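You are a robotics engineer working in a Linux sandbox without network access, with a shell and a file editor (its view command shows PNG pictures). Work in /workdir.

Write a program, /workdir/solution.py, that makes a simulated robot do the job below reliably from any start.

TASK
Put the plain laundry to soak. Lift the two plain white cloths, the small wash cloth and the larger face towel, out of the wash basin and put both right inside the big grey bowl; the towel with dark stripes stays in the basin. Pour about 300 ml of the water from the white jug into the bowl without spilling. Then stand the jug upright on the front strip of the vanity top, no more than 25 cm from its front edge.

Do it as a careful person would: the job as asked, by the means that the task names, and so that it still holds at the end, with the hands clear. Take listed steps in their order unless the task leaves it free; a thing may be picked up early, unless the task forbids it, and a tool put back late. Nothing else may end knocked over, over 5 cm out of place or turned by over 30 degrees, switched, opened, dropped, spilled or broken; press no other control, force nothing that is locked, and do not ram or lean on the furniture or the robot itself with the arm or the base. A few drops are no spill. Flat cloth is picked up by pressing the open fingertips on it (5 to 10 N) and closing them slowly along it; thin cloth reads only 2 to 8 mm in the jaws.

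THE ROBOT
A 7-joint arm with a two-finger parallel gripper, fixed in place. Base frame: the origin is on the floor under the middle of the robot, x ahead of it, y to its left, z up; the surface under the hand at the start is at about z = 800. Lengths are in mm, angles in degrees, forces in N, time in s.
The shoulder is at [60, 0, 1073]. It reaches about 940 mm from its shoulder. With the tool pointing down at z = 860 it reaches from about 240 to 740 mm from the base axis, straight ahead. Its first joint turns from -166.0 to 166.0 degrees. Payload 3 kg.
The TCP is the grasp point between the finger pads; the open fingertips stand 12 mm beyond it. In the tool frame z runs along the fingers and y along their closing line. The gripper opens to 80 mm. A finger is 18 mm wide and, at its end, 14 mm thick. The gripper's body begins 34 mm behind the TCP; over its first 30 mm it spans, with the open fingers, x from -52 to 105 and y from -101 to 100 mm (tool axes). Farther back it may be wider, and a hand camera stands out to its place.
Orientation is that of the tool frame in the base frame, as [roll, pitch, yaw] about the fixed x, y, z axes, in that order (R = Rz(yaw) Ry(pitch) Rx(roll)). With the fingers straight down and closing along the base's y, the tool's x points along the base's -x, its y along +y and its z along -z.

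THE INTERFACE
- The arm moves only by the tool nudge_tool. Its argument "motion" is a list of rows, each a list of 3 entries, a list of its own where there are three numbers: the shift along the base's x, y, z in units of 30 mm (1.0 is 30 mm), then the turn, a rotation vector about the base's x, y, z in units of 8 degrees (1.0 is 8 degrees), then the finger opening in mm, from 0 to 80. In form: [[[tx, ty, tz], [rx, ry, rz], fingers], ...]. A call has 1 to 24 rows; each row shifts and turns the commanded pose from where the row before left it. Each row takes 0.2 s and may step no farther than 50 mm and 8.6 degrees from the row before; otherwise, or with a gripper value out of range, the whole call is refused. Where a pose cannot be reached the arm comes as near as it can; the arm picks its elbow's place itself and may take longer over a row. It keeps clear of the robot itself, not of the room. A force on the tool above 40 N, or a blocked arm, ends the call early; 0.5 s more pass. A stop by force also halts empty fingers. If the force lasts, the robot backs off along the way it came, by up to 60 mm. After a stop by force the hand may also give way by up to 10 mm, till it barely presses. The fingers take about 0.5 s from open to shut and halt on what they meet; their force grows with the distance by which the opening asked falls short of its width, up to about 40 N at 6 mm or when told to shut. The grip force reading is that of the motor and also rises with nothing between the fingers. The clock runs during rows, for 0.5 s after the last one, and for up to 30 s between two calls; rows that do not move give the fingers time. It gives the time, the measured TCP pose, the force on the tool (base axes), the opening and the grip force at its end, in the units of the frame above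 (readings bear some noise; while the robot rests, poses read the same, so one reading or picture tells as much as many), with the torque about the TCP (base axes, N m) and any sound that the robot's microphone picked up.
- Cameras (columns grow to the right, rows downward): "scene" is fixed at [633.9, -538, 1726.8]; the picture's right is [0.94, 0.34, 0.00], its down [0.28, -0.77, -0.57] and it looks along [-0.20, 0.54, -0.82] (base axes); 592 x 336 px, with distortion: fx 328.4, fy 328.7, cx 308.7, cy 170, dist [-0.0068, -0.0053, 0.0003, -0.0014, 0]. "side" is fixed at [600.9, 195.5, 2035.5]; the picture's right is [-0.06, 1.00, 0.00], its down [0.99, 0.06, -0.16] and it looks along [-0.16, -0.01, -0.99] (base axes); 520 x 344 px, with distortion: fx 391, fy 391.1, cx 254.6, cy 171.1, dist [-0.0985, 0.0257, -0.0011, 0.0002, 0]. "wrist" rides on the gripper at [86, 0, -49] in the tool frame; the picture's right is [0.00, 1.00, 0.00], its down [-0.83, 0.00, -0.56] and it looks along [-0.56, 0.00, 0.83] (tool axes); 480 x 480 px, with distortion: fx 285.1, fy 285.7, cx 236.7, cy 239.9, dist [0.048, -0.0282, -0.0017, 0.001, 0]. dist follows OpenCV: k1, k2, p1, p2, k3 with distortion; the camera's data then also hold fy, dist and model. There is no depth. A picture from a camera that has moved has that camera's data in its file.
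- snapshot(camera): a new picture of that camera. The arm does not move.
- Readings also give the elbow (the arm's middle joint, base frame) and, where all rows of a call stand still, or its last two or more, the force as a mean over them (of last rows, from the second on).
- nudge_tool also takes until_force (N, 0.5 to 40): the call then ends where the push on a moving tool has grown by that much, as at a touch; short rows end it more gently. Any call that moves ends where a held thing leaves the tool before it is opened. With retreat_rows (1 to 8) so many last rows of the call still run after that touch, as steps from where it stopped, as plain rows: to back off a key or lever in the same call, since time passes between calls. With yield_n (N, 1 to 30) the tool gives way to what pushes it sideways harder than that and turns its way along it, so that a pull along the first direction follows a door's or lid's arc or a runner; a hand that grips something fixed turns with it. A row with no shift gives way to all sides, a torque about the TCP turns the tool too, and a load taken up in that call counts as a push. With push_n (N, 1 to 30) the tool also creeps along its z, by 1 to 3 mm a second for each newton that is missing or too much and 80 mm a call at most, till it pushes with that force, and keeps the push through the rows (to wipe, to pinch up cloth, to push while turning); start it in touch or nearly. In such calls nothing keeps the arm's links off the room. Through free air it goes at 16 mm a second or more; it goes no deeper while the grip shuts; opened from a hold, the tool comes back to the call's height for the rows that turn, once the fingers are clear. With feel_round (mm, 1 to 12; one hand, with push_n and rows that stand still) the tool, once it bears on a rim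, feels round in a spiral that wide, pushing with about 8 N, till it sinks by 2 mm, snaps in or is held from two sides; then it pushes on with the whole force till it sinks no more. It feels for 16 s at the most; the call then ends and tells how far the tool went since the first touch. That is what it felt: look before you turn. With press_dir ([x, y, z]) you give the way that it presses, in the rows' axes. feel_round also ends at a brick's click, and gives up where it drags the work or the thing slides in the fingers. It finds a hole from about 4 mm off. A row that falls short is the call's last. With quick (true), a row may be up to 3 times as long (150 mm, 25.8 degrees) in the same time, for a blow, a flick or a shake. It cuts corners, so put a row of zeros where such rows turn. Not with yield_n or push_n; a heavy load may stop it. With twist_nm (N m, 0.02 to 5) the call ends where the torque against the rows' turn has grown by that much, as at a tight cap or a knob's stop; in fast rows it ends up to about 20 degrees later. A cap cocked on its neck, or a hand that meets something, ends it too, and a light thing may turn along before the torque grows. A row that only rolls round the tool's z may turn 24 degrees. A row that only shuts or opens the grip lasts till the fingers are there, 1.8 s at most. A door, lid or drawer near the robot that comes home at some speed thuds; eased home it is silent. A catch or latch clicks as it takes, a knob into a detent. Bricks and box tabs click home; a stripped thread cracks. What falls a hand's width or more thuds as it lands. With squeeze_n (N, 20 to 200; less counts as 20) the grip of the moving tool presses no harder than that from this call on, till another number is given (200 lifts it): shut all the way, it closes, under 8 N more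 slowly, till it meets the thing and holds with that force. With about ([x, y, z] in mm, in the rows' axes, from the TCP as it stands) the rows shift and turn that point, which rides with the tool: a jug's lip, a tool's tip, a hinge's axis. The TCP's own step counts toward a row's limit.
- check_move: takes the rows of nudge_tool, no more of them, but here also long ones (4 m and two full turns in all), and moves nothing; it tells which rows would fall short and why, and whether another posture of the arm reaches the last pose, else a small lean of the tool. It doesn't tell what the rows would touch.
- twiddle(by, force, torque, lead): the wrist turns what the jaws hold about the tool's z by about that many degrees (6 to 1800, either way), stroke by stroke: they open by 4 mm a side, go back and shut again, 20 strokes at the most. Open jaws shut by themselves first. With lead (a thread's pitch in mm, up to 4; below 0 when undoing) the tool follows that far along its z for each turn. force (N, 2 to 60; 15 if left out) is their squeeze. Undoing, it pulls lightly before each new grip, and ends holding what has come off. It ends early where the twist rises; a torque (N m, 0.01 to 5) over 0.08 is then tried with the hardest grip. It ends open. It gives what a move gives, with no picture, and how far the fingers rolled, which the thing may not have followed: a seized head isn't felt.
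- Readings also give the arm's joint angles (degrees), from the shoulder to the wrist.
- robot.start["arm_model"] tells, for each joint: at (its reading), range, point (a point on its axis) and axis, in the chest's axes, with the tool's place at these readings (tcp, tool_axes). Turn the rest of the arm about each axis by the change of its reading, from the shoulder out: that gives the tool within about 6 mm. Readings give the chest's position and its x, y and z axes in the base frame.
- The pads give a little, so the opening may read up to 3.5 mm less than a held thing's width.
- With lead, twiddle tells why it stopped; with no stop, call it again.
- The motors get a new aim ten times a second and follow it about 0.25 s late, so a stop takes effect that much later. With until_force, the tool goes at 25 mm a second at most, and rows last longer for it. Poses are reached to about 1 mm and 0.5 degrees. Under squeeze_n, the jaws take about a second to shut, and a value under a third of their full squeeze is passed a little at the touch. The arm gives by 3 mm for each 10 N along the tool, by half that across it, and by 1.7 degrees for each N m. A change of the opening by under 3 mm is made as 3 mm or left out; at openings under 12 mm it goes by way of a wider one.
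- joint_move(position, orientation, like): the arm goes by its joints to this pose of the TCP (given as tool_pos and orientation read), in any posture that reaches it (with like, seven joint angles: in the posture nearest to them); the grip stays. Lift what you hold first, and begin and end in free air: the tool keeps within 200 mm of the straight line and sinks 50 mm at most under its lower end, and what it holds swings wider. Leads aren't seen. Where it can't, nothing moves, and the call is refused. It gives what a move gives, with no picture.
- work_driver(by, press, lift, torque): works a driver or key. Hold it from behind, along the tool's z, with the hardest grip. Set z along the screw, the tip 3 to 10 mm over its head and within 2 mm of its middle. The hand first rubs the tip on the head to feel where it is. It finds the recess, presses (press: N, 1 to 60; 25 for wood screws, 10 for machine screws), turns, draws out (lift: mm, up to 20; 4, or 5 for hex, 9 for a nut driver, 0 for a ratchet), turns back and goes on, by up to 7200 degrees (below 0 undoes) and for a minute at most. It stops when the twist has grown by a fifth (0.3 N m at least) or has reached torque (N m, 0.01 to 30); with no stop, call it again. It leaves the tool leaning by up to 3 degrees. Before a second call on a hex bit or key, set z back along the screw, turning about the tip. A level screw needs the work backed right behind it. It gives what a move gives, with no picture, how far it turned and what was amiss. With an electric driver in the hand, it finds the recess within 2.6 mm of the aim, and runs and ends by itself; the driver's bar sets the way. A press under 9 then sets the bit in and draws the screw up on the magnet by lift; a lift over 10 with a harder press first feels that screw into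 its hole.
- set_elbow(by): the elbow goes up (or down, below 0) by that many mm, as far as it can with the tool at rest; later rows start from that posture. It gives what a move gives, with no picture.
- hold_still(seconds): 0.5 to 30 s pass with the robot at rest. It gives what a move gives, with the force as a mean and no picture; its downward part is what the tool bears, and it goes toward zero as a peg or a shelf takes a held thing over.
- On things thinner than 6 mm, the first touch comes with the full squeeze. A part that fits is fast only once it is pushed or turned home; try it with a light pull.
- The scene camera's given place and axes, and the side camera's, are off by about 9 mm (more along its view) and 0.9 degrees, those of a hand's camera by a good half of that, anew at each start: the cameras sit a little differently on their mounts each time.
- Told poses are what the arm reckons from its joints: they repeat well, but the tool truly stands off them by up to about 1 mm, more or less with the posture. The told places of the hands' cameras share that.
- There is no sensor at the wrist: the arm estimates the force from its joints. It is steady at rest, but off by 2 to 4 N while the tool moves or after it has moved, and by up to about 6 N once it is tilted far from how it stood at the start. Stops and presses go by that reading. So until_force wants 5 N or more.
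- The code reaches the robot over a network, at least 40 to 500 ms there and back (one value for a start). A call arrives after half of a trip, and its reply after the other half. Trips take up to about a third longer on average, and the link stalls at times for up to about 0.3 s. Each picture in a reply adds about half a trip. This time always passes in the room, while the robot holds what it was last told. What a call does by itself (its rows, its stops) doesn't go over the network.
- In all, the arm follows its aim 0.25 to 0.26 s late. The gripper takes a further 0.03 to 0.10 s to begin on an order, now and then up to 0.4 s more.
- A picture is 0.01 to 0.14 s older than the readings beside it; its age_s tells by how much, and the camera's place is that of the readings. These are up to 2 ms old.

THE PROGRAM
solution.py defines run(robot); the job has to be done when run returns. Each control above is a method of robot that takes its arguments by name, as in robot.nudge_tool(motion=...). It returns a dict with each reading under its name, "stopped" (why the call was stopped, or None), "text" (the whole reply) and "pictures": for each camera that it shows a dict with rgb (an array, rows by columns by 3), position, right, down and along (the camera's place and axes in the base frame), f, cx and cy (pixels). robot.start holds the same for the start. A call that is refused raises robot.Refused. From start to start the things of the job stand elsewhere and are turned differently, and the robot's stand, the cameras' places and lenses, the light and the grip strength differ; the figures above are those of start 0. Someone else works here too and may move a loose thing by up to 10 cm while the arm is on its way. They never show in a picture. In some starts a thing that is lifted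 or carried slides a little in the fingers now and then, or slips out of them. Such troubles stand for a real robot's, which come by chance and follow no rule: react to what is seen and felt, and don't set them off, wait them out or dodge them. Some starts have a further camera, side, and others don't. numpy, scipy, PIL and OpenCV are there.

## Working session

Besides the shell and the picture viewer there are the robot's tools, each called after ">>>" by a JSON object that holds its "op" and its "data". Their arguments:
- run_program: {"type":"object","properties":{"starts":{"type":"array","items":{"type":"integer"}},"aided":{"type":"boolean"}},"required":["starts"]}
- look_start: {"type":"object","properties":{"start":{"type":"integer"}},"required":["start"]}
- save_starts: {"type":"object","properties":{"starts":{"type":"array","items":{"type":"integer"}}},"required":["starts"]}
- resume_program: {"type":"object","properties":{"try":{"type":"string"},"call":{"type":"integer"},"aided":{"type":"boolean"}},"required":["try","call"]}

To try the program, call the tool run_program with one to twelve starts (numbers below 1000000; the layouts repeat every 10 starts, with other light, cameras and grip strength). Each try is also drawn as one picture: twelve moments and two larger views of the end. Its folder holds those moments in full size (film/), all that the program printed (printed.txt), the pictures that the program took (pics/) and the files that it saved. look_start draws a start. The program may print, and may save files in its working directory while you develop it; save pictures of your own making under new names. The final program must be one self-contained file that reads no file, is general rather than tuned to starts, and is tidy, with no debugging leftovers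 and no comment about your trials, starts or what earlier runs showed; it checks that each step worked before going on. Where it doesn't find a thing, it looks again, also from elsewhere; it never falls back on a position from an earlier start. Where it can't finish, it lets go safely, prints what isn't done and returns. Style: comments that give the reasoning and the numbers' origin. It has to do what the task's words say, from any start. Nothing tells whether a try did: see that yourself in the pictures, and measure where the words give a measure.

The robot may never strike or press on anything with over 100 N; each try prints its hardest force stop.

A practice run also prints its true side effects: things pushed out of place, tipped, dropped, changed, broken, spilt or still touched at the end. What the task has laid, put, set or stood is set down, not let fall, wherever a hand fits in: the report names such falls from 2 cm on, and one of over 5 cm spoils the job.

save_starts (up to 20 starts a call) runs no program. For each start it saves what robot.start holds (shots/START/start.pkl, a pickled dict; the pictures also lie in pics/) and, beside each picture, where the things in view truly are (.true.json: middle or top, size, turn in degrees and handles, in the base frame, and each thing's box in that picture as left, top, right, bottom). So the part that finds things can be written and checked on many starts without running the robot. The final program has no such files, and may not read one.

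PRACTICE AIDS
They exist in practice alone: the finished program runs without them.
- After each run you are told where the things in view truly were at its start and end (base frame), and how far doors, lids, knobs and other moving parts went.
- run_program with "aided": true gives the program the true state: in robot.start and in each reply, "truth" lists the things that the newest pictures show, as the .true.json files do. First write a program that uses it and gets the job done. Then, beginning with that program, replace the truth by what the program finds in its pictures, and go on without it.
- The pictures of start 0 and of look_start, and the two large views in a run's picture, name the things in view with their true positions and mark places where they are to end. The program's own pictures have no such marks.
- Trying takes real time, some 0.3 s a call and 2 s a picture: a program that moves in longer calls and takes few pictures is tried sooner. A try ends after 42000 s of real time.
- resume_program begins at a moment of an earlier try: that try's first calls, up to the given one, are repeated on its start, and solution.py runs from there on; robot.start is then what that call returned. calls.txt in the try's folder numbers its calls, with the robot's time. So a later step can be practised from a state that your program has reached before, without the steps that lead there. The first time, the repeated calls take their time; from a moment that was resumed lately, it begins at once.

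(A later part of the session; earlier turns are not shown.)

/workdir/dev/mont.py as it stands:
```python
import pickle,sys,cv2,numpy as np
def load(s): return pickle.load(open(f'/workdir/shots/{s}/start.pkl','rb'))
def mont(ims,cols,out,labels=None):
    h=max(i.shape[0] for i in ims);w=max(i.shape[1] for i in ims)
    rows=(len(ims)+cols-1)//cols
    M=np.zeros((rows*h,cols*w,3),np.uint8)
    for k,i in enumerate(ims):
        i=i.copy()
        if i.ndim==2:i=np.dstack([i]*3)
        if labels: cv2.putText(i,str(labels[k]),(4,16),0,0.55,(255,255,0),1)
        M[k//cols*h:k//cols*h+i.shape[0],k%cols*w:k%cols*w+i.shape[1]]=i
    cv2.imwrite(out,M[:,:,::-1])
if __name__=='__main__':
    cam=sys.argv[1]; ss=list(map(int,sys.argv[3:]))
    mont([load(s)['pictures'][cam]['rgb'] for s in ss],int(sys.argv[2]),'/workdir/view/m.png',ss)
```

View /workdir/view/mw.png

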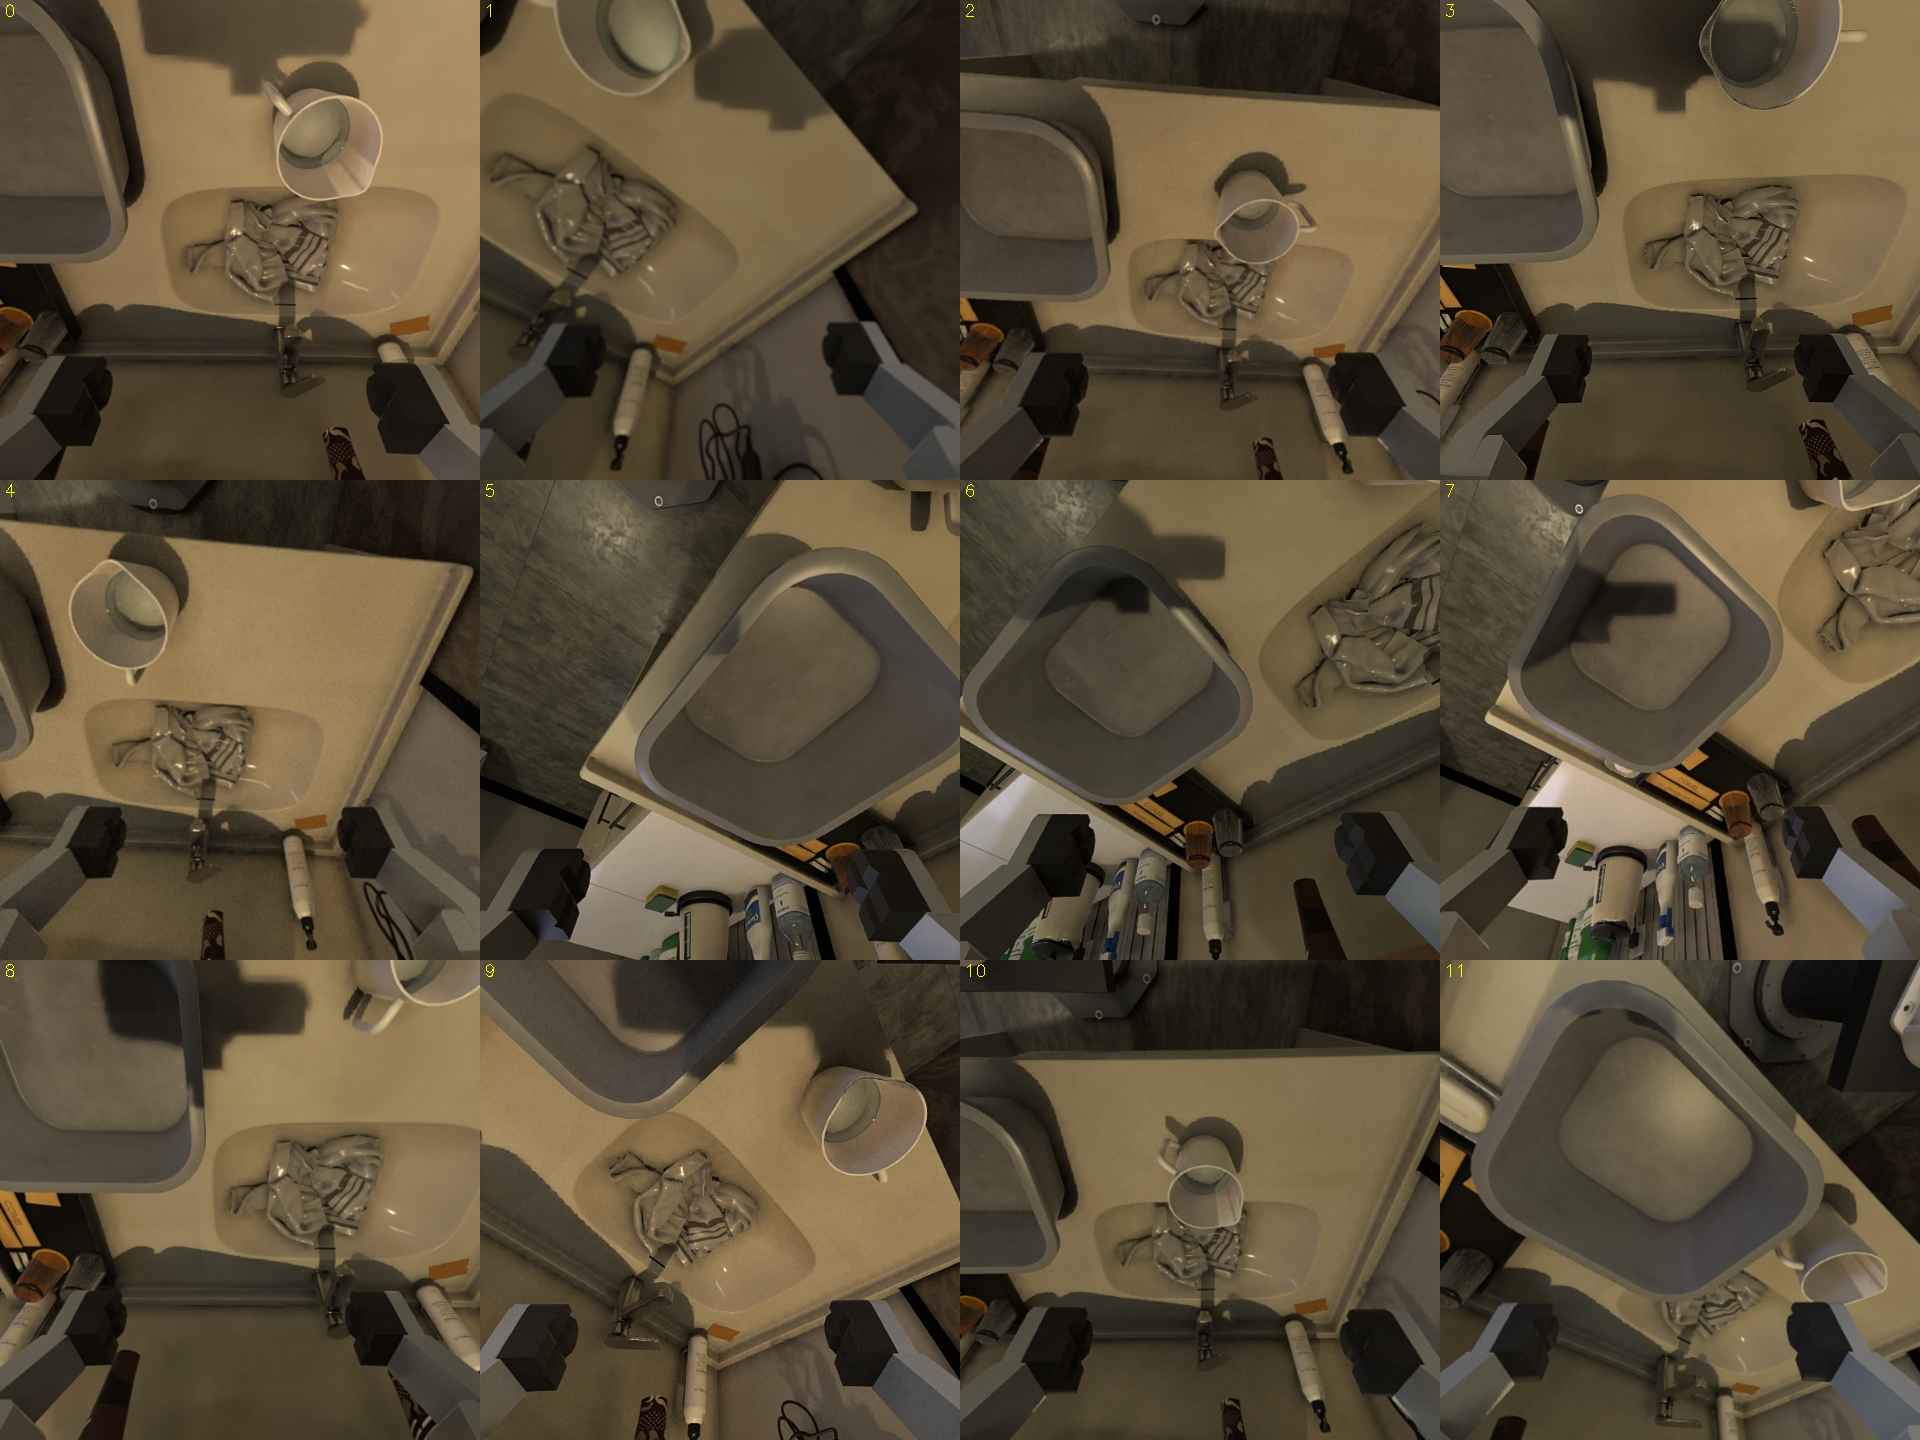

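View /workdir/view/m.png

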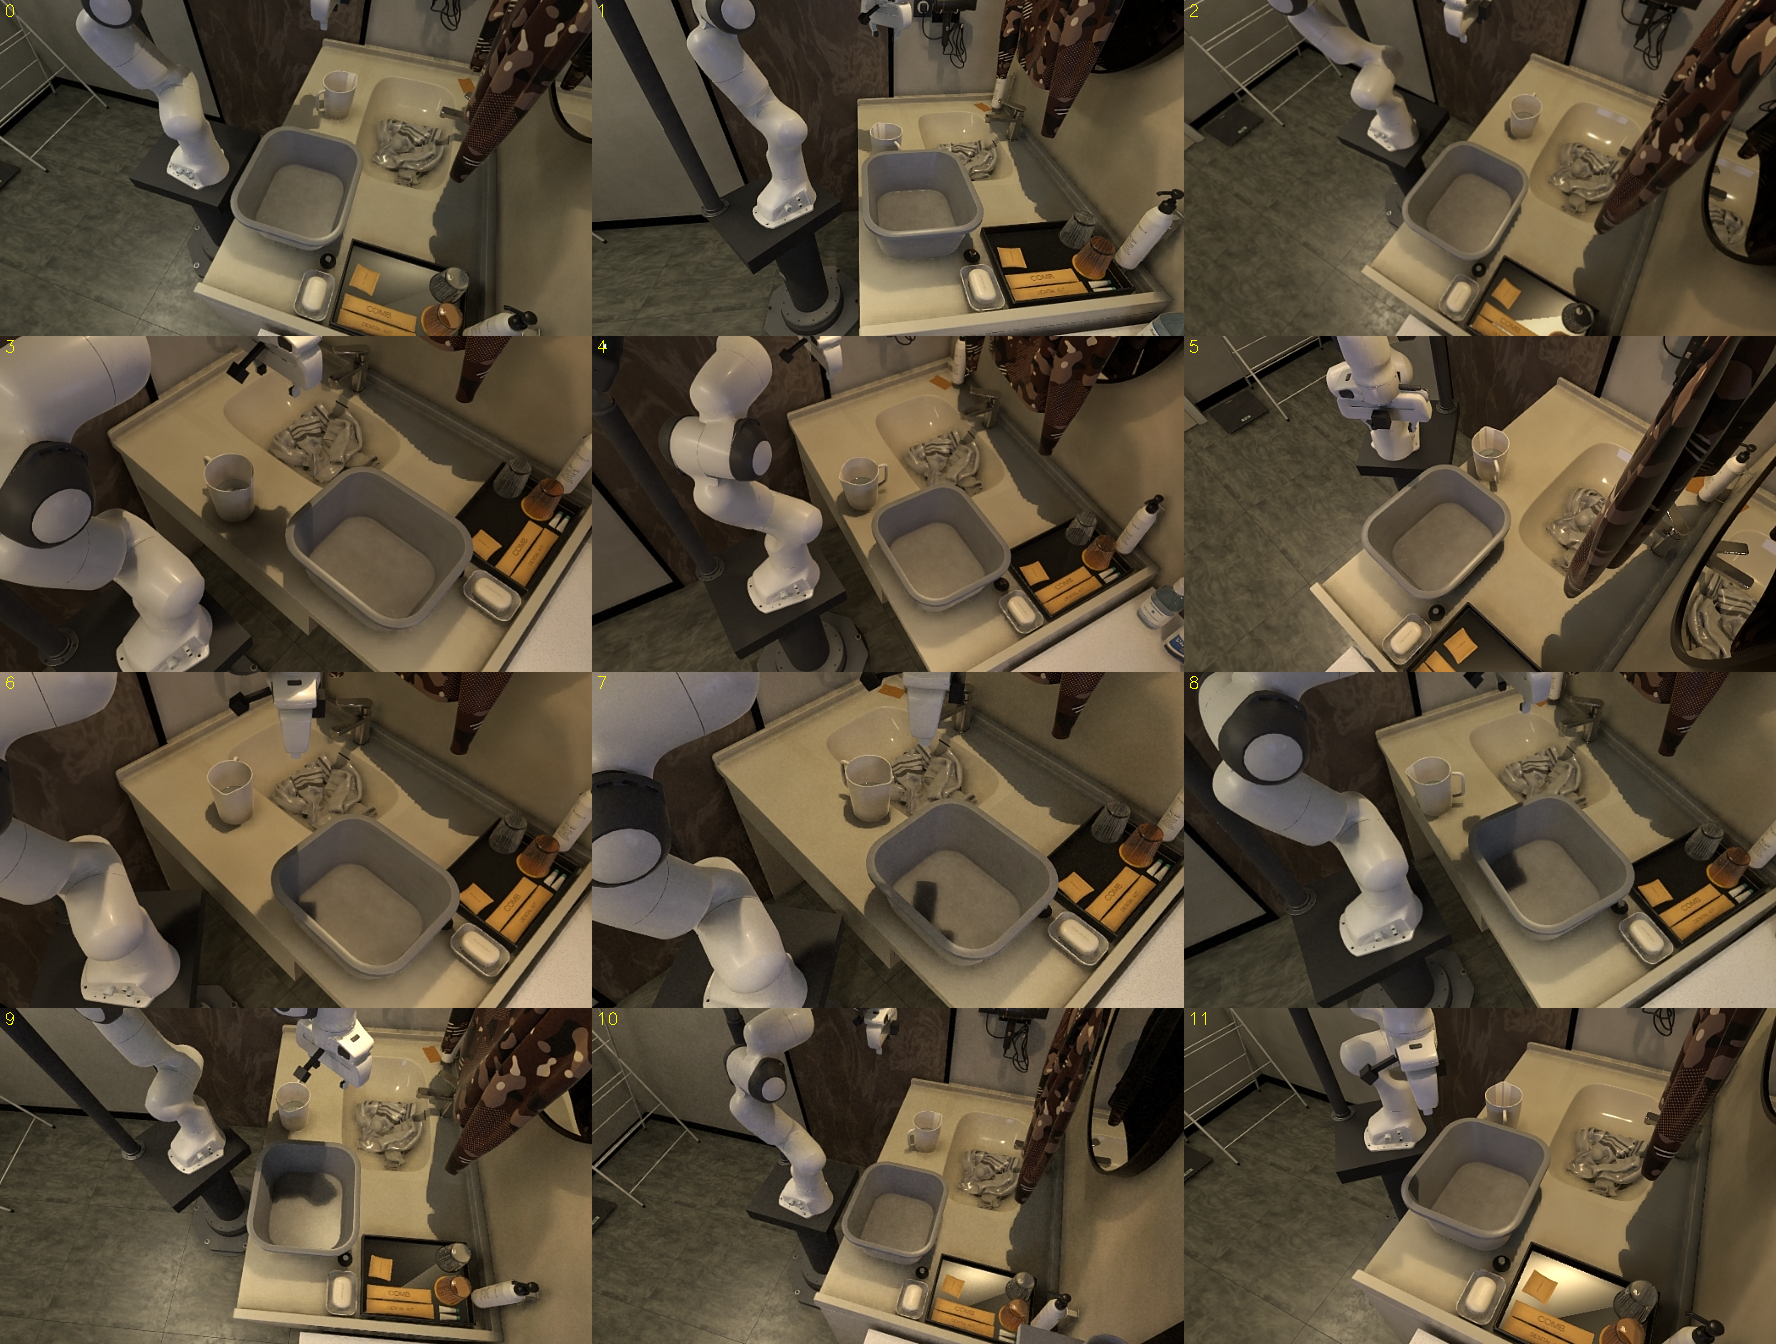

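```bash
cd /workdir; cat > dev/truth.py <<'E'
import json,glob,numpy as np,pickle
def truth(s):
    T={}
    for f in glob.glob(f'/workdir/shots/{s}/pics/*.true.json'):
        for t in json.load(open(f))['things']: T[t['name']]=t
    return T
def vframe(s):
    T=truth(s)
    # rigid fit on cloth own corners + bowl, against start 0
    def pts(T): return np.array(T['small wash cloth']['own_corners']+T['white face towel']['own_corners']+[T['soaking bowl']['centre']]*4)
    A=pts(truth(0));B=pts(T)
    a=A[:,:2]-A[:,:2].mean(0);b=B[:,:2]-B[:,:2].mean(0)
    th=np.arctan2((a[:,0]*b[:,1]-a[:,1]*b[:,0]).sum(),(a*b).sum())
    R=np.array([[np.cos(th),-np.sin(th)],[np.sin(th),np.cos(th)]])
    th0=np.radians(1.0)
    o0=np.array([383,191.])-127*np.array([np.cos(th0),np.sin(th0)])
    o=R@(o0-A[:,:2].mean(0))+B[:,:2].mean(0)
    return np.array([o[0],o[1],800.3+B[:,2].mean()-A[:,2].mean()]),th+th0
def tov(p,F):
    o,th=F;p=np.array(p,float)-o;c,s=np.cos(th),np.sin(th)
    return np.stack([c*p[...,0]+s*p[...,1],-s*p[...,0]+c*p[...,1],p[...,2]],-1)
if __name__=='__main__':
    np.set_printoptions(precision=0,suppress=True)
    names={}
    for s in range(20):
        T=truth(s);F=vframe(s);d=pickle.load(open(f'/workdir/shots/{s}/start.pkl','rb'))
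        print(s,F[0],'%.1f'%np.degrees(F[1]),'base',tov([60,0,1073],F),'bowl',tov(T['soaking bowl']['centre'],F),'%.0f'%(T['soaking bowl']['yaw']-np.degrees(F[1])),'jug',tov(T['white jug']['centre'],F),'%.0f'%(T['white jug']['yaw']-np.degrees(F[1])),'tcp',tov(d['tool_pos'],F),'scene',tov(d['pictures']['scene']['position'],F))
        for n,t in T.items(): names.setdefault(n,(t,F))
    for n,(t,F) in names.items():
        print(n,{k:(tov(v,F).round().tolist() if k in('centre','top','own_corners','corners') else v) for k,v in t.items() if k!='box'})
E
python3 dev/truth.py;  python3 dev/mont.py side 3 0 1 2 3 4 5 6 7 8 9 15 19
```

```text
0 [256. 189. 800.] 1.0 base [-199. -185.  273.] bowl [ 178. -250.   75.] -90 jug [163. 172.  73.] -132 tcp [153.  86. 442.] scene [ 365. -733.  926.]
1 [ 260. -128.  808.] -41.6 base [-235.  -37.  265.] bowl [ 178. -250.   75.] -90 jug [119.  46.  73.] -64 tcp [123. 200. 443.] scene [  55. -903.  728.]
2 [347.  59. 799.] -4.0 base [-283.  -79.  274.] bowl [ 177. -250.   75.] -90 jug [167. 195.  72.] 94 tcp [ 15.  68. 481.] scene [ 453. -585. 1038.]
3 [282.   9. 799.] 1.9 base [-222.   -1.  274.] bowl [ 178. -250.   75.] -90 jug [ 84. 153.  73.] 89 tcp [176.  43. 420.] scene [-322. -473.  998.]
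4 [276.  35. 791.] -4.6 base [-213.  -52.  282.] bowl [ 177. -250.   75.] -90 jug [109.  91.  73.] -1 tcp [ 60. 234. 458.] scene [-252. -826. 1248.]
5 [186. 266. 798.] 51.9 base [-287.  -65.  275.] bowl [ 177. -250.   75.] -90 jug [107.  54.  72.] -34 tcp [  16. -201.  383.] scene [ 604. -484. 1027.]
6 [265. 154. 795.] 40.9 base [-256.   18.  278.] bowl [ 177. -250.   75.] -90 jug [194. 241.  72.] 42 tcp [156. -59. 454.] scene [-289. -543.  968.]
7 [128. 274. 795.] 51.5 base [-256. -118.  278.] bowl [ 177. -250.   75.] -90 jug [227. 139.  73.] 102 tcp [ 158. -148.  487.] scene [-299. -576.  941.]
8 [257.  92. 801.] -0.4 base [-197.  -93.  272.] bowl [ 178. -250.   75.] -90 jug [ 70. 160.  73.] -29 tcp [198. -31. 449.] scene [-211. -663.  920.]
9 [ 197. -192.  794.] -50.1 base [-235.   19.  279.] bowl [ 177. -250.   75.] -90 jug [104. 128.  72.] 81 tcp [222. -55. 436.] scene [ 214. -628. 1042.]
10 [256. 189. 805.] 1.0 base [-199. -185.  268.] bowl [ 178. -250.   75.] -90 jug [163. 172.  72.] -132 tcp [  5. 182. 478.] scene [ 409. -927. 1222.]
11 [ 260. -128.  799.] -41.7 base [-235.  -37.  274.] bowl [ 178. -250.   75.] -90 jug [120.  45.  72.] -64 tcp [  81. -296.  388.] scene [ 472. -782.  844.]
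12 [347.  59. 809.] -4.0 base [-283.  -79.  264.] bowl [ 177. -250.   75.] -90 jug [167. 195.  72.] 94 tcp [ 66.  36. 418.] scene [  364. -1101.  1056.]
13 [282.   9. 802.] 1.9 base [-222.   -1.  271.] bowl [ 178. -250.   75.] -90 jug [ 84. 153.  73.] 89 tcp [ 125. -274.  427.] scene [  45. -876.  764.]
14 [276.  35. 809.] -4.6 base [-213.  -52.  264.] bowl [ 177. -250.   75.] -90 jug [109.  91.  73.] -1 tcp [231. -21. 480.] scene [  15. -619. 1034.]
15 [186. 266. 808.] 51.9 base [-287.  -65.  265.] bowl [ 177. -250.   75.] -90 jug [107.  54.  73.] -34 tcp [-13. 219. 399.] scene [  49. -887.  750.]
16 [265. 154. 810.] 40.9 base [-256.   18.  263.] bowl [ 177. -250.   75.] -90 jug [194. 241.  72.] 42 tcp [100. 319. 438.] scene [-180. -543. 1025.]
17 [128. 274. 807.] 51.5 base [-256. -118.  266.] bowl [ 177. -250.   75.] -90 jug [227. 139.  72.] 102 tcp [167.  81. 470.] scene [  428. -1080.  1067.]
18 [257.  92. 801.] -0.4 base [-197.  -94.  272.] bowl [ 178. -250.   75.] -90 jug [ 70. 160.  72.] -28 tcp [ 287. -191.  456.] scene [-133. -752.  867.]
19 [ 197. -192.  796.] -50.1 base [-235.   19.  277.] bowl [ 177. -250.   75.] -90 jug [104. 128.  72.] 81 tcp [272. -94. 407.] scene [ 124. -799.  881.]
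small wash cloth {'name': 'small wash cloth', 'centre': [502.0, 59.0, -84.0], 'corners': [[550.0, 165.0, -96.0], [490.0, 172.0, -113.0], [449.0, -43.0, -45.0], [497.0, -45.0, -40.0]], 'top_z': 782.0, 'own_corners': [[471.0, -46.0, -41.0], [543.0, 8.0, -77.0], [491.0, 169.0, -105.0], [526.0, 173.0, -106.0]], 'lies_open': 0.26}
soaking bowl {'name': 'soaking bowl', 'centre': [178.0, -250.0, 75.0], 'size': [360.0, 320.0, 150.0], 'yaw': -89.0, 'tilt': 0, 'foot_top_z': [800.0, 950.0]}
white face towel {'name': 'white face towel', 'centre': [491.0, 108.0, -77.0], 'corners': [[581.0, 86.0, -59.0], [579.0, 191.0, -72.0], [370.0, 149.0, -88.0], [352.0, 61.0, -87.0]], 'top_z': 775.0, 'own_corners': [[598.0, 159.0, -43.0], [500.0, 177.0, -93.0], [354.0, 88.0, -80.0], [370.0, 149.0, -88.0]], 'lies_open': 0.21}
white jug {'name': 'white jug', 'centre': [163.0, 172.0, 73.0], 'size': [161.0, 120.0, 145.0], 'yaw': -131.0, 'tilt': 0, 'foot_top_z': [800.0, 946.0]}
front strip of the vanity top {'name': 'front strip of the vanity top', 'top': [127.0, 0.0, -0.0], 'size': [1110.0, 254.0], 'yaw': -89.0}
dryer plug {'name': 'dryer plug', 'centre': [322.0, 587.0, 452.0], 'size': [30.0, 49.0, 45.0], 'yaw': -42.0, 'tilt': 90, 'foot_top_z': [1235.0, 1285.0]}
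patterned pull-over jacket {'name': 'patterned pull-over jacket', 'centre': [585.0, 23.0, 592.0], 'corners': [[618.0, 297.0, 724.0], [577.0, 293.0, 579.0], [568.0, -273.0, 706.0], [568.0, -273.0, 682.0]], 'top_z': 1788.0, 'own_corners': [[578.0, 253.0, 265.0], [569.0, -216.0, 265.0], [568.0, -233.0, 841.0], [612.0, 271.0, 836.0]], 'lies_open': 0.12, 'neck': [849.0, 110.0, 1768.0]}
hair dryer {'name': 'hair dryer', 'centre': [454.0, 538.0, 400.0], 'size': [72.0, 186.0, 236.0], 'yaw': -49.0, 'tilt': 0, 'foot_top_z': [1091.0, 1329.0]}
dryer cord {'name': 'dryer cord', 'centre': [467.0, 544.0, 315.0], 'corners': [[536.0, 560.0, 206.0], [322.0, 577.0, 427.0], [322.0, 577.0, 397.0], [529.0, 521.0, 252.0]], 'top_z': 1237.0}
```

View /workdir/view/m.png

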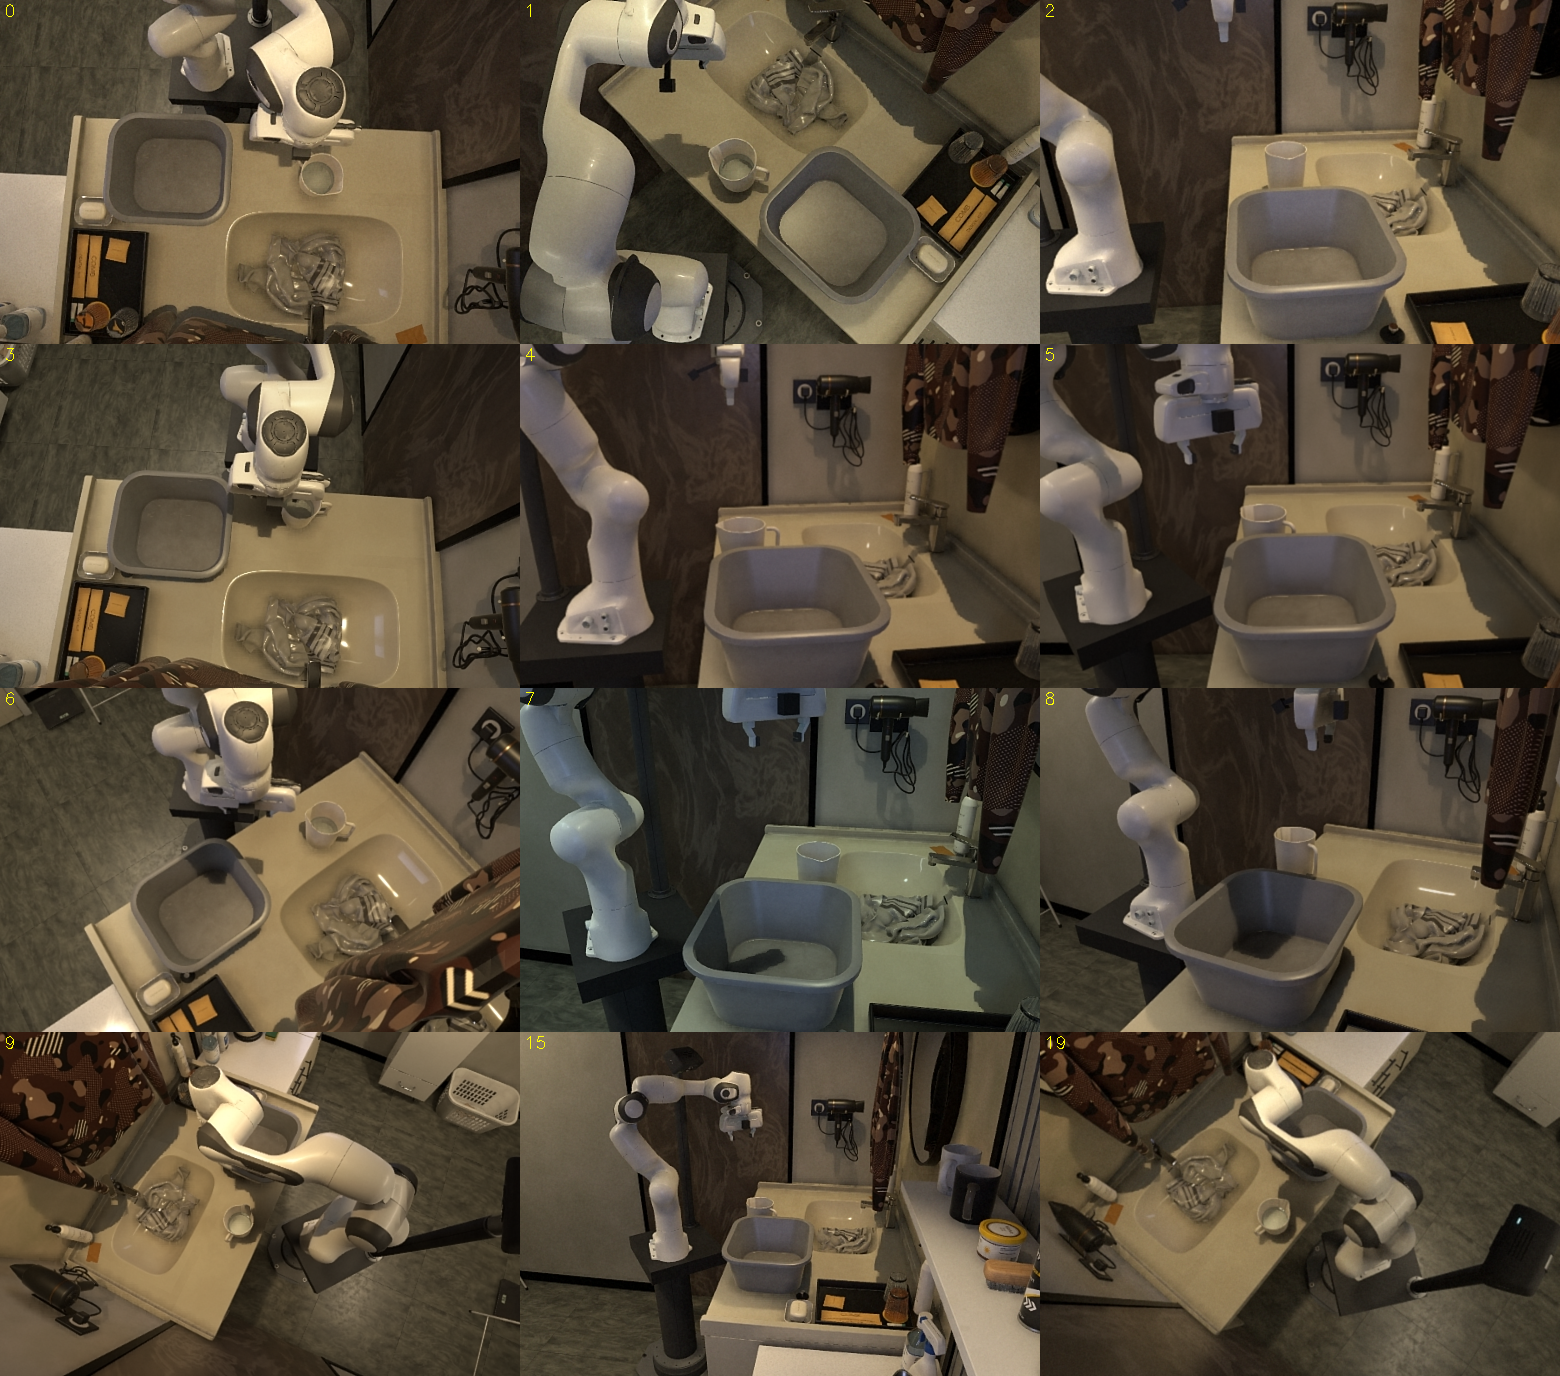

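```bash
cd /workdir; cat > dev/lib0.py <<'E'
import time, pickle
import numpy as np, cv2
from scipy.spatial.transform import Rotation as Rot
np.set_printoptions(precision=1,suppress=True,linewidth=200)
def rz(d): return Rot.from_euler('z',d,degrees=True).as_matrix()
def ry(d): return Rot.from_euler('y',d,degrees=True).as_matrix()
def rx(d): return Rot.from_euler('x',d,degrees=True).as_matrix()
DOWN=np.diag([-1.,1,-1])
class Arm:
    def __init__(s,robot):
        s.r=robot; s.last=robot.start; s.f=80
    @property
    def p(s): return np.array(s.last['tool_pos'],float)
    @property
    def R(s): return Rot.from_euler('xyz',s.last['orientation'],degrees=True).as_matrix()
    def rows(s,p,R,mm=40,deg=7):
        d=np.array(p)-s.p; w=Rot.from_matrix(R@s.R.T).as_rotvec(degrees=True)
        n=max(1,int(np.ceil(max(np.linalg.norm(d)/mm,np.linalg.norm(w)/deg))))
        return [[(d/n/30).tolist(),(w/n/8).tolist(),s.f]]*n
    def run(s,rows,**k):
        for i in range(0,len(rows),24):
            t=time.time()
            s.last=s.r.nudge_tool(motion=rows[i:i+24],**k)
            L=s.last
            print('  nudge',len(rows[i:i+24]),'t',L['time'],'real %.1f'%(time.time()-t),L['tool_pos'],L['orientation'],'F',L['wrist_force'],L['ft_torque'],'w',L['width'],L['grasp_force'],L['stopped'],list(L['pictures']))
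            if s.last['stopped']: break
        return s.last
    def go(s,p,R=None,mm=40,deg=7,**k):
        return s.run(s.rows(p,s.R if R is None else R,mm,deg),**k)
    def grip(s,f,n=1,**k):
        s.f=f; return s.run([[[0,0,0],[0,0,0],f]]*n,**k)
    def snap(s,c='wrist'):
        t=time.time(); r=s.r.snapshot(camera=c); print('  snap',c,'%.1f'%(time.time()-t)); return r
def vanity(robot):
    T={t['name']:t for t in (robot.start['truth']['things'] if isinstance(robot.start['truth'],dict) else robot.start['truth'])}
    return T
E
cat dev/lib0.py > solution.py; cat >> solution.py <<'E'
def run(robot):
    a=Arm(robot)
    print(str(robot.start['truth'])[:300])
    O=np.array([256,189,800.]); V=rz(1)
    P=lambda *v:O+V@np.array(v,float)
    for p,yaw,pitch in [((400,80,330),0,15),((420,20,200),0,0),((420,70,200),0,0),((460,70,120),0,0),((460,20,120),0,0),((460,20,330),0,0),
                        ((205,172,330),0,34),((205,172,230),0,34),((200,-250,500),0,30)]:
        R=V@rz(yaw)@ry(pitch)@DOWN
        print(robot.check_move(motion=a.rows(P(*p),R,4000,700))['text'])
        r=a.go(P(*p),R); print(P(*p))
        r2=a.snap()
    print(r['text']); print(r2['text']); print(r.keys())
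E
```

```text
(no output)
```

>>> {"op": "run_program", "data": {"starts": [0], "aided": true}}

```text
start 0: the program ran to its end; ended at 23 s after 27 calls; force stops 0; side effects: none; picture: runs/002_start0/film.png
truly, at the start (base frame, mm): small wash cloth middle [757.0, 257.0, 716.0], its own corners [[728.0, 151.0, 759.0], [799.0, 206.0, 723.0], [744.0, 366.0, 695.0], [779.0, 371.0, 694.0]], 26% lying open; soaking bowl middle [438.0, -58.0, 875.0], turned -89.0 degrees; white face towel middle [745.0, 305.0, 723.0], its own corners [[851.0, 358.0, 757.0], [753.0, 374.0, 707.0], [608.0, 283.0, 720.0], [623.0, 344.0, 712.0]], 21% lying open; white jug middle [416.0, 364.0, 873.0], turned -131.0 degrees; front strip of the vanity top top [383.0, 191.0, 800.0], turned -89.0 degrees
truly, at the end (base frame, mm): small wash cloth middle [757.0, 257.0, 716.0], its own corners [[728.0, 151.0, 759.0], [799.0, 206.0, 723.0], [744.0, 366.0, 695.0], [779.0, 371.0, 694.0]], 26% lying open; soaking bowl middle [438.0, -58.0, 875.0], turned -89.0 degrees; white face towel middle [745.0, 305.0, 723.0], its own corners [[851.0, 358.0, 757.0], [753.0, 374.0, 707.0], [608.0, 283.0, 720.0], [623.0, 344.0, 712.0]], 21% lying open; white jug middle [416.0, 364.0, 873.0], turned -131.0 degrees; front strip of the vanity top top [383.0, 191.0, 800.0], turned -89.0 degrees
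truly, parts that move: tap lever turns from 0 (shut) to 25 (open) degrees: -0 at the start, -0 to -0 on the way, -0 at the end; tap swivel turns from -45 (shut) to 45 (open) degrees: 31 at the start, 31 to 31 on the way, 31 at the end; dryer switch slides from 0 (shut) to 12 (open) mm: -0 at the start, -0 to -0 on the way, -0 at the end
0, 151.0, 759.0], [799.0, 206.0, 723.0], [744.0, 366.0, 695.0], [779.0, 371.0, 694.0]], 'lies_o
every row is in reach
  nudge 7 t 2.3 real 1.8 [654.4, 276.4, 1130.9] [-179.9, -15.0, -179.1] F [-2.1, 0.0, 0.8] [-0.19, -0.33, 0.07] w 80.1 0.0 None []
[ 654.5  276.  1130. ]
  snap wrist 0.8
every row is in reach
  nudge 4 t 4.7 real 1.4 [675.8, 216.2, 1000.1] [-179.9, -0.1, -179.1] F [-0.6, -0.8, -0.4] [0.08, -0.15, 0.0] w 80.1 0.0 None []
[ 675.6  216.3 1000. ]
  snap wrist 0.8
every row is in reach
  nudge 2 t 6.7 real 1.4 [674.3, 266.7, 998.7] [179.7, 0.1, -179.1] F [-1.1, -1.1, 0.2] [-0.08, -0.29, 0.01] w 80.1 0.1 None []
[ 674.7  266.3 1000. ]
  snap wrist 0.8
every row is in reach
  nudge 3 t 8.7 real 1.2 [715.5, 267.0, 921.4] [-179.8, 0.1, -178.6] F [-2.0, -0.4, 0.8] [-0.11, -0.39, 0.09] w 80.1 0.1 None []
[714.7 267.  920. ]
  snap wrist 0.8
every row is in reach
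  nudge 2 t 10.6 real 1.1 [715.3, 216.7, 919.6] [179.7, 0.0, -179.0] F [-0.7, -0.5, -0.4] [-0.14, -0.04, -0.03] w 80.1 0.0 None []
[715.6 217.  920. ]
  snap wrist 1.0
every row is in reach
  nudge 6 t 13.4 real 1.8 [715.3, 217.4, 1130.1] [-179.6, -0.1, -179.1] F [-1.1, -1.2, -1.2] [0.09, -0.17, -0.03] w 80.1 0.0 None []
[ 715.6  217.  1130. ]
  snap wrist 0.7
every row is in reach
  nudge 8 t 16.6 real 2.0 [457.2, 364.6, 1129.6] [179.8, -34.0, -179.1] F [-1.1, -0.8, -0.2] [0.13, -0.21, -0.18] w 80.1 0.0 None []
[ 458.   364.6 1130. ]
  snap wrist 0.9
every row is in reach
  nudge 3 t 18.6 real 1.2 [458.5, 365.3, 1029.7] [-179.7, -34.2, -178.8] F [-1.0, -0.5, 0.3] [-0.04, -0.39, 0.01] w 80.1 0.1 None []
[ 458.   364.6 1030. ]
  snap wrist 0.8
every row is in reach
  nudge 13 t 22.7 real 3.0 [459.5, -58.0, 1300.8] [179.7, -29.8, -179.4] F [-0.3, -0.7, 0.1] [0.06, -0.26, 0.04] w 80.1 0.1 None []
[ 460.3  -57.5 1300. ]
  snap wrist 1.2
time: 22.7
tool_pos: [459.5, -58.0, 1300.8]
orientation: [179.7, -29.8, -179.4]
wrist_force: [-0.3, -0.7, 0.1]
ft_torque: [0.06, -0.26, 0.04]
width: 80.1
grasp_force: 0.1
joint angles: [10.7, -4.5, -15.8, 87.2, -4.6, 126.8, -7.1]
elbow: [116.9, -12.0, 1394.1]
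joints allow a turn about the tool's z of: [120.0, -200.0]
chest position: [0.1, 0.1, 1073.0]
chest axes: [[1.0, 0.0, -0.0001], [0.0, 1.0, 0.0], [0.0001, 0.0, 1.0]]
taken
dict_keys(['stopped', 'text', 'time', 'tool_pos', 'orientation', 'wrist_force', 'ft_torque', 'width', 'grasp_force', 'joint angles', 'elbow', "joints allow a turn about the tool's z of", 'chest position', 'chest axes', 'truth', 'pictures'])
```

```bash
cd /workdir; ls runs/002_start0 runs/002_start0/pics; head -5 runs/002_start0/calls.txt | cut -c1-200; cat > dev/mp.py <<'E'
import sys,glob,cv2
sys.path.insert(0,'/workdir/dev')
from mont import mont
cols=int(sys.argv[1]);sc=float(sys.argv[2]);fs=sys.argv[3:]
mont([cv2.resize(cv2.imread(f)[:,:,::-1],None,fx=sc,fy=sc,interpolation=cv2.INTER_CUBIC if sc>1 else cv2.INTER_AREA) for f in fs],cols,'/workdir/view/m.png',[f.split('/')[-1][:-4] for f in fs])
E
python3 dev/mp.py 3 1.2 $(ls runs/002_start0/pics/*wrist.png | tail -9)
```

```text
runs/002_start0:
calls.txt
film
film.png
pics
printed.txt
solution.py

runs/002_start0/pics:
000_scene.json
000_scene.png
000_side.json
000_side.png
000_wrist.json
000_wrist.png
003_wrist.json
003_wrist.png
006_wrist.json
006_wrist.png
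010_wrist.json
010_wrist.png
013_wrist.json
013_wrist.png
017_wrist.json
017_wrist.png
020_wrist.json
020_wrist.png
024_wrist.json
024_wrist.png
027_wrist.json
027_wrist.png
031_wrist.json
031_wrist.png
1 0.1 s check_move
2 2.3 s nudge_tool
3 2.6 s snapshot
4 3.0 s check_move
5 4.7 s nudge_tool
```

View /workdir/view/m.png

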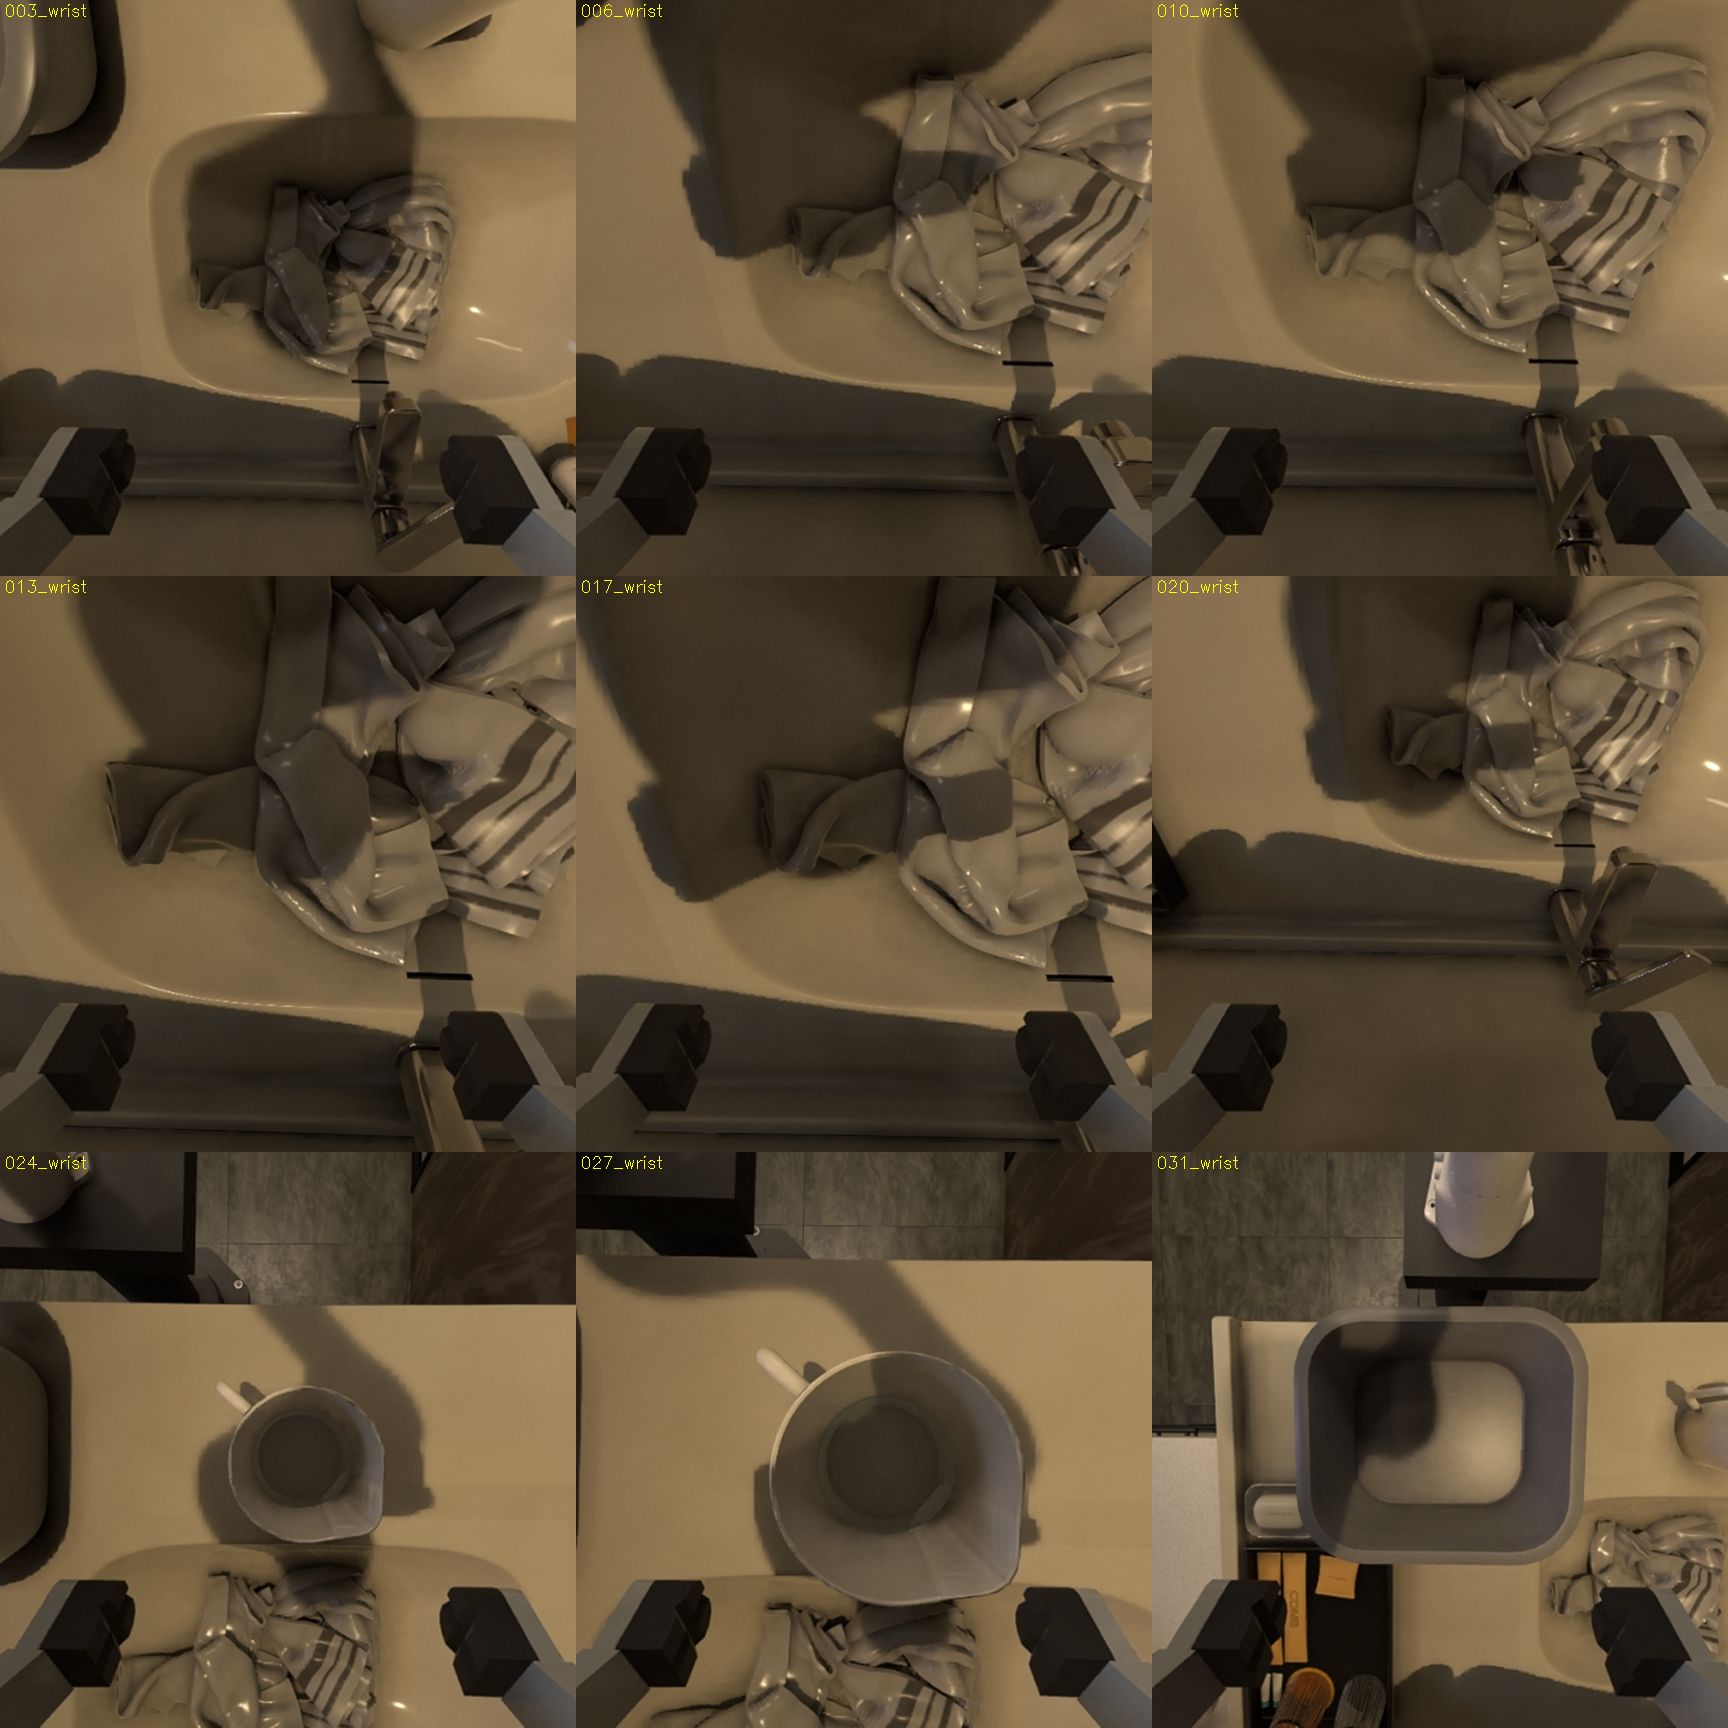

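```bash
cd /workdir; cat dev/lib0.py > solution.py; cat >> solution.py <<'E'
def run(robot):
    a=Arm(robot)
    O=np.array([256,189,800.]); V=rz(1)
    P=lambda *v:O+V@np.array(v,float)
    def tr(r):
        t=r['truth']; t=t['things'] if isinstance(t,dict) else t
        for x in t:
            if 'own_corners' in x and 'jacket' not in x['name']: print('    ',x['name'],V.T@(x['centre']-O),((x['own_corners']-O)@V).round().tolist(),x['top_z']-800)
    R=V@DOWN
    a.go(P(440,85,250),R)
    a.f=70
    a.go(P(460,85,0),R); a.snap()
    a.go(P(460,85,-75),R,until_force=7); a.snap(); a.snap('scene')
    a.run([[[0,0,0],[0,0,0],f] for f in (60,50,40,30,20,10,0,0)]); a.f=0
    a.snap()
    a.go(P(450,85,100),R,mm=20); a.snap(); tr(a.snap('scene'))
    a.go(P(420,60,450),R,mm=25); a.snap(); tr(a.snap('scene'))
    a.go(P(178,-250,450),R,mm=25); a.snap(); tr(a.snap('scene'))
    a.go(P(178,-250,150),R,mm=20); a.snap(); tr(a.snap('scene'))
    a.go(P(195,-250,70),R,mm=20); a.snap(); tr(a.snap('scene'))
    print(a.grip(80,3)['text'])
    a.go(P(195,-250,350),R); tr(a.snap())
    a.go(P(420,70,350),R)
    a.go(P(420,70,200),R); tr(a.snap())
E
```

```text
(no output)
```

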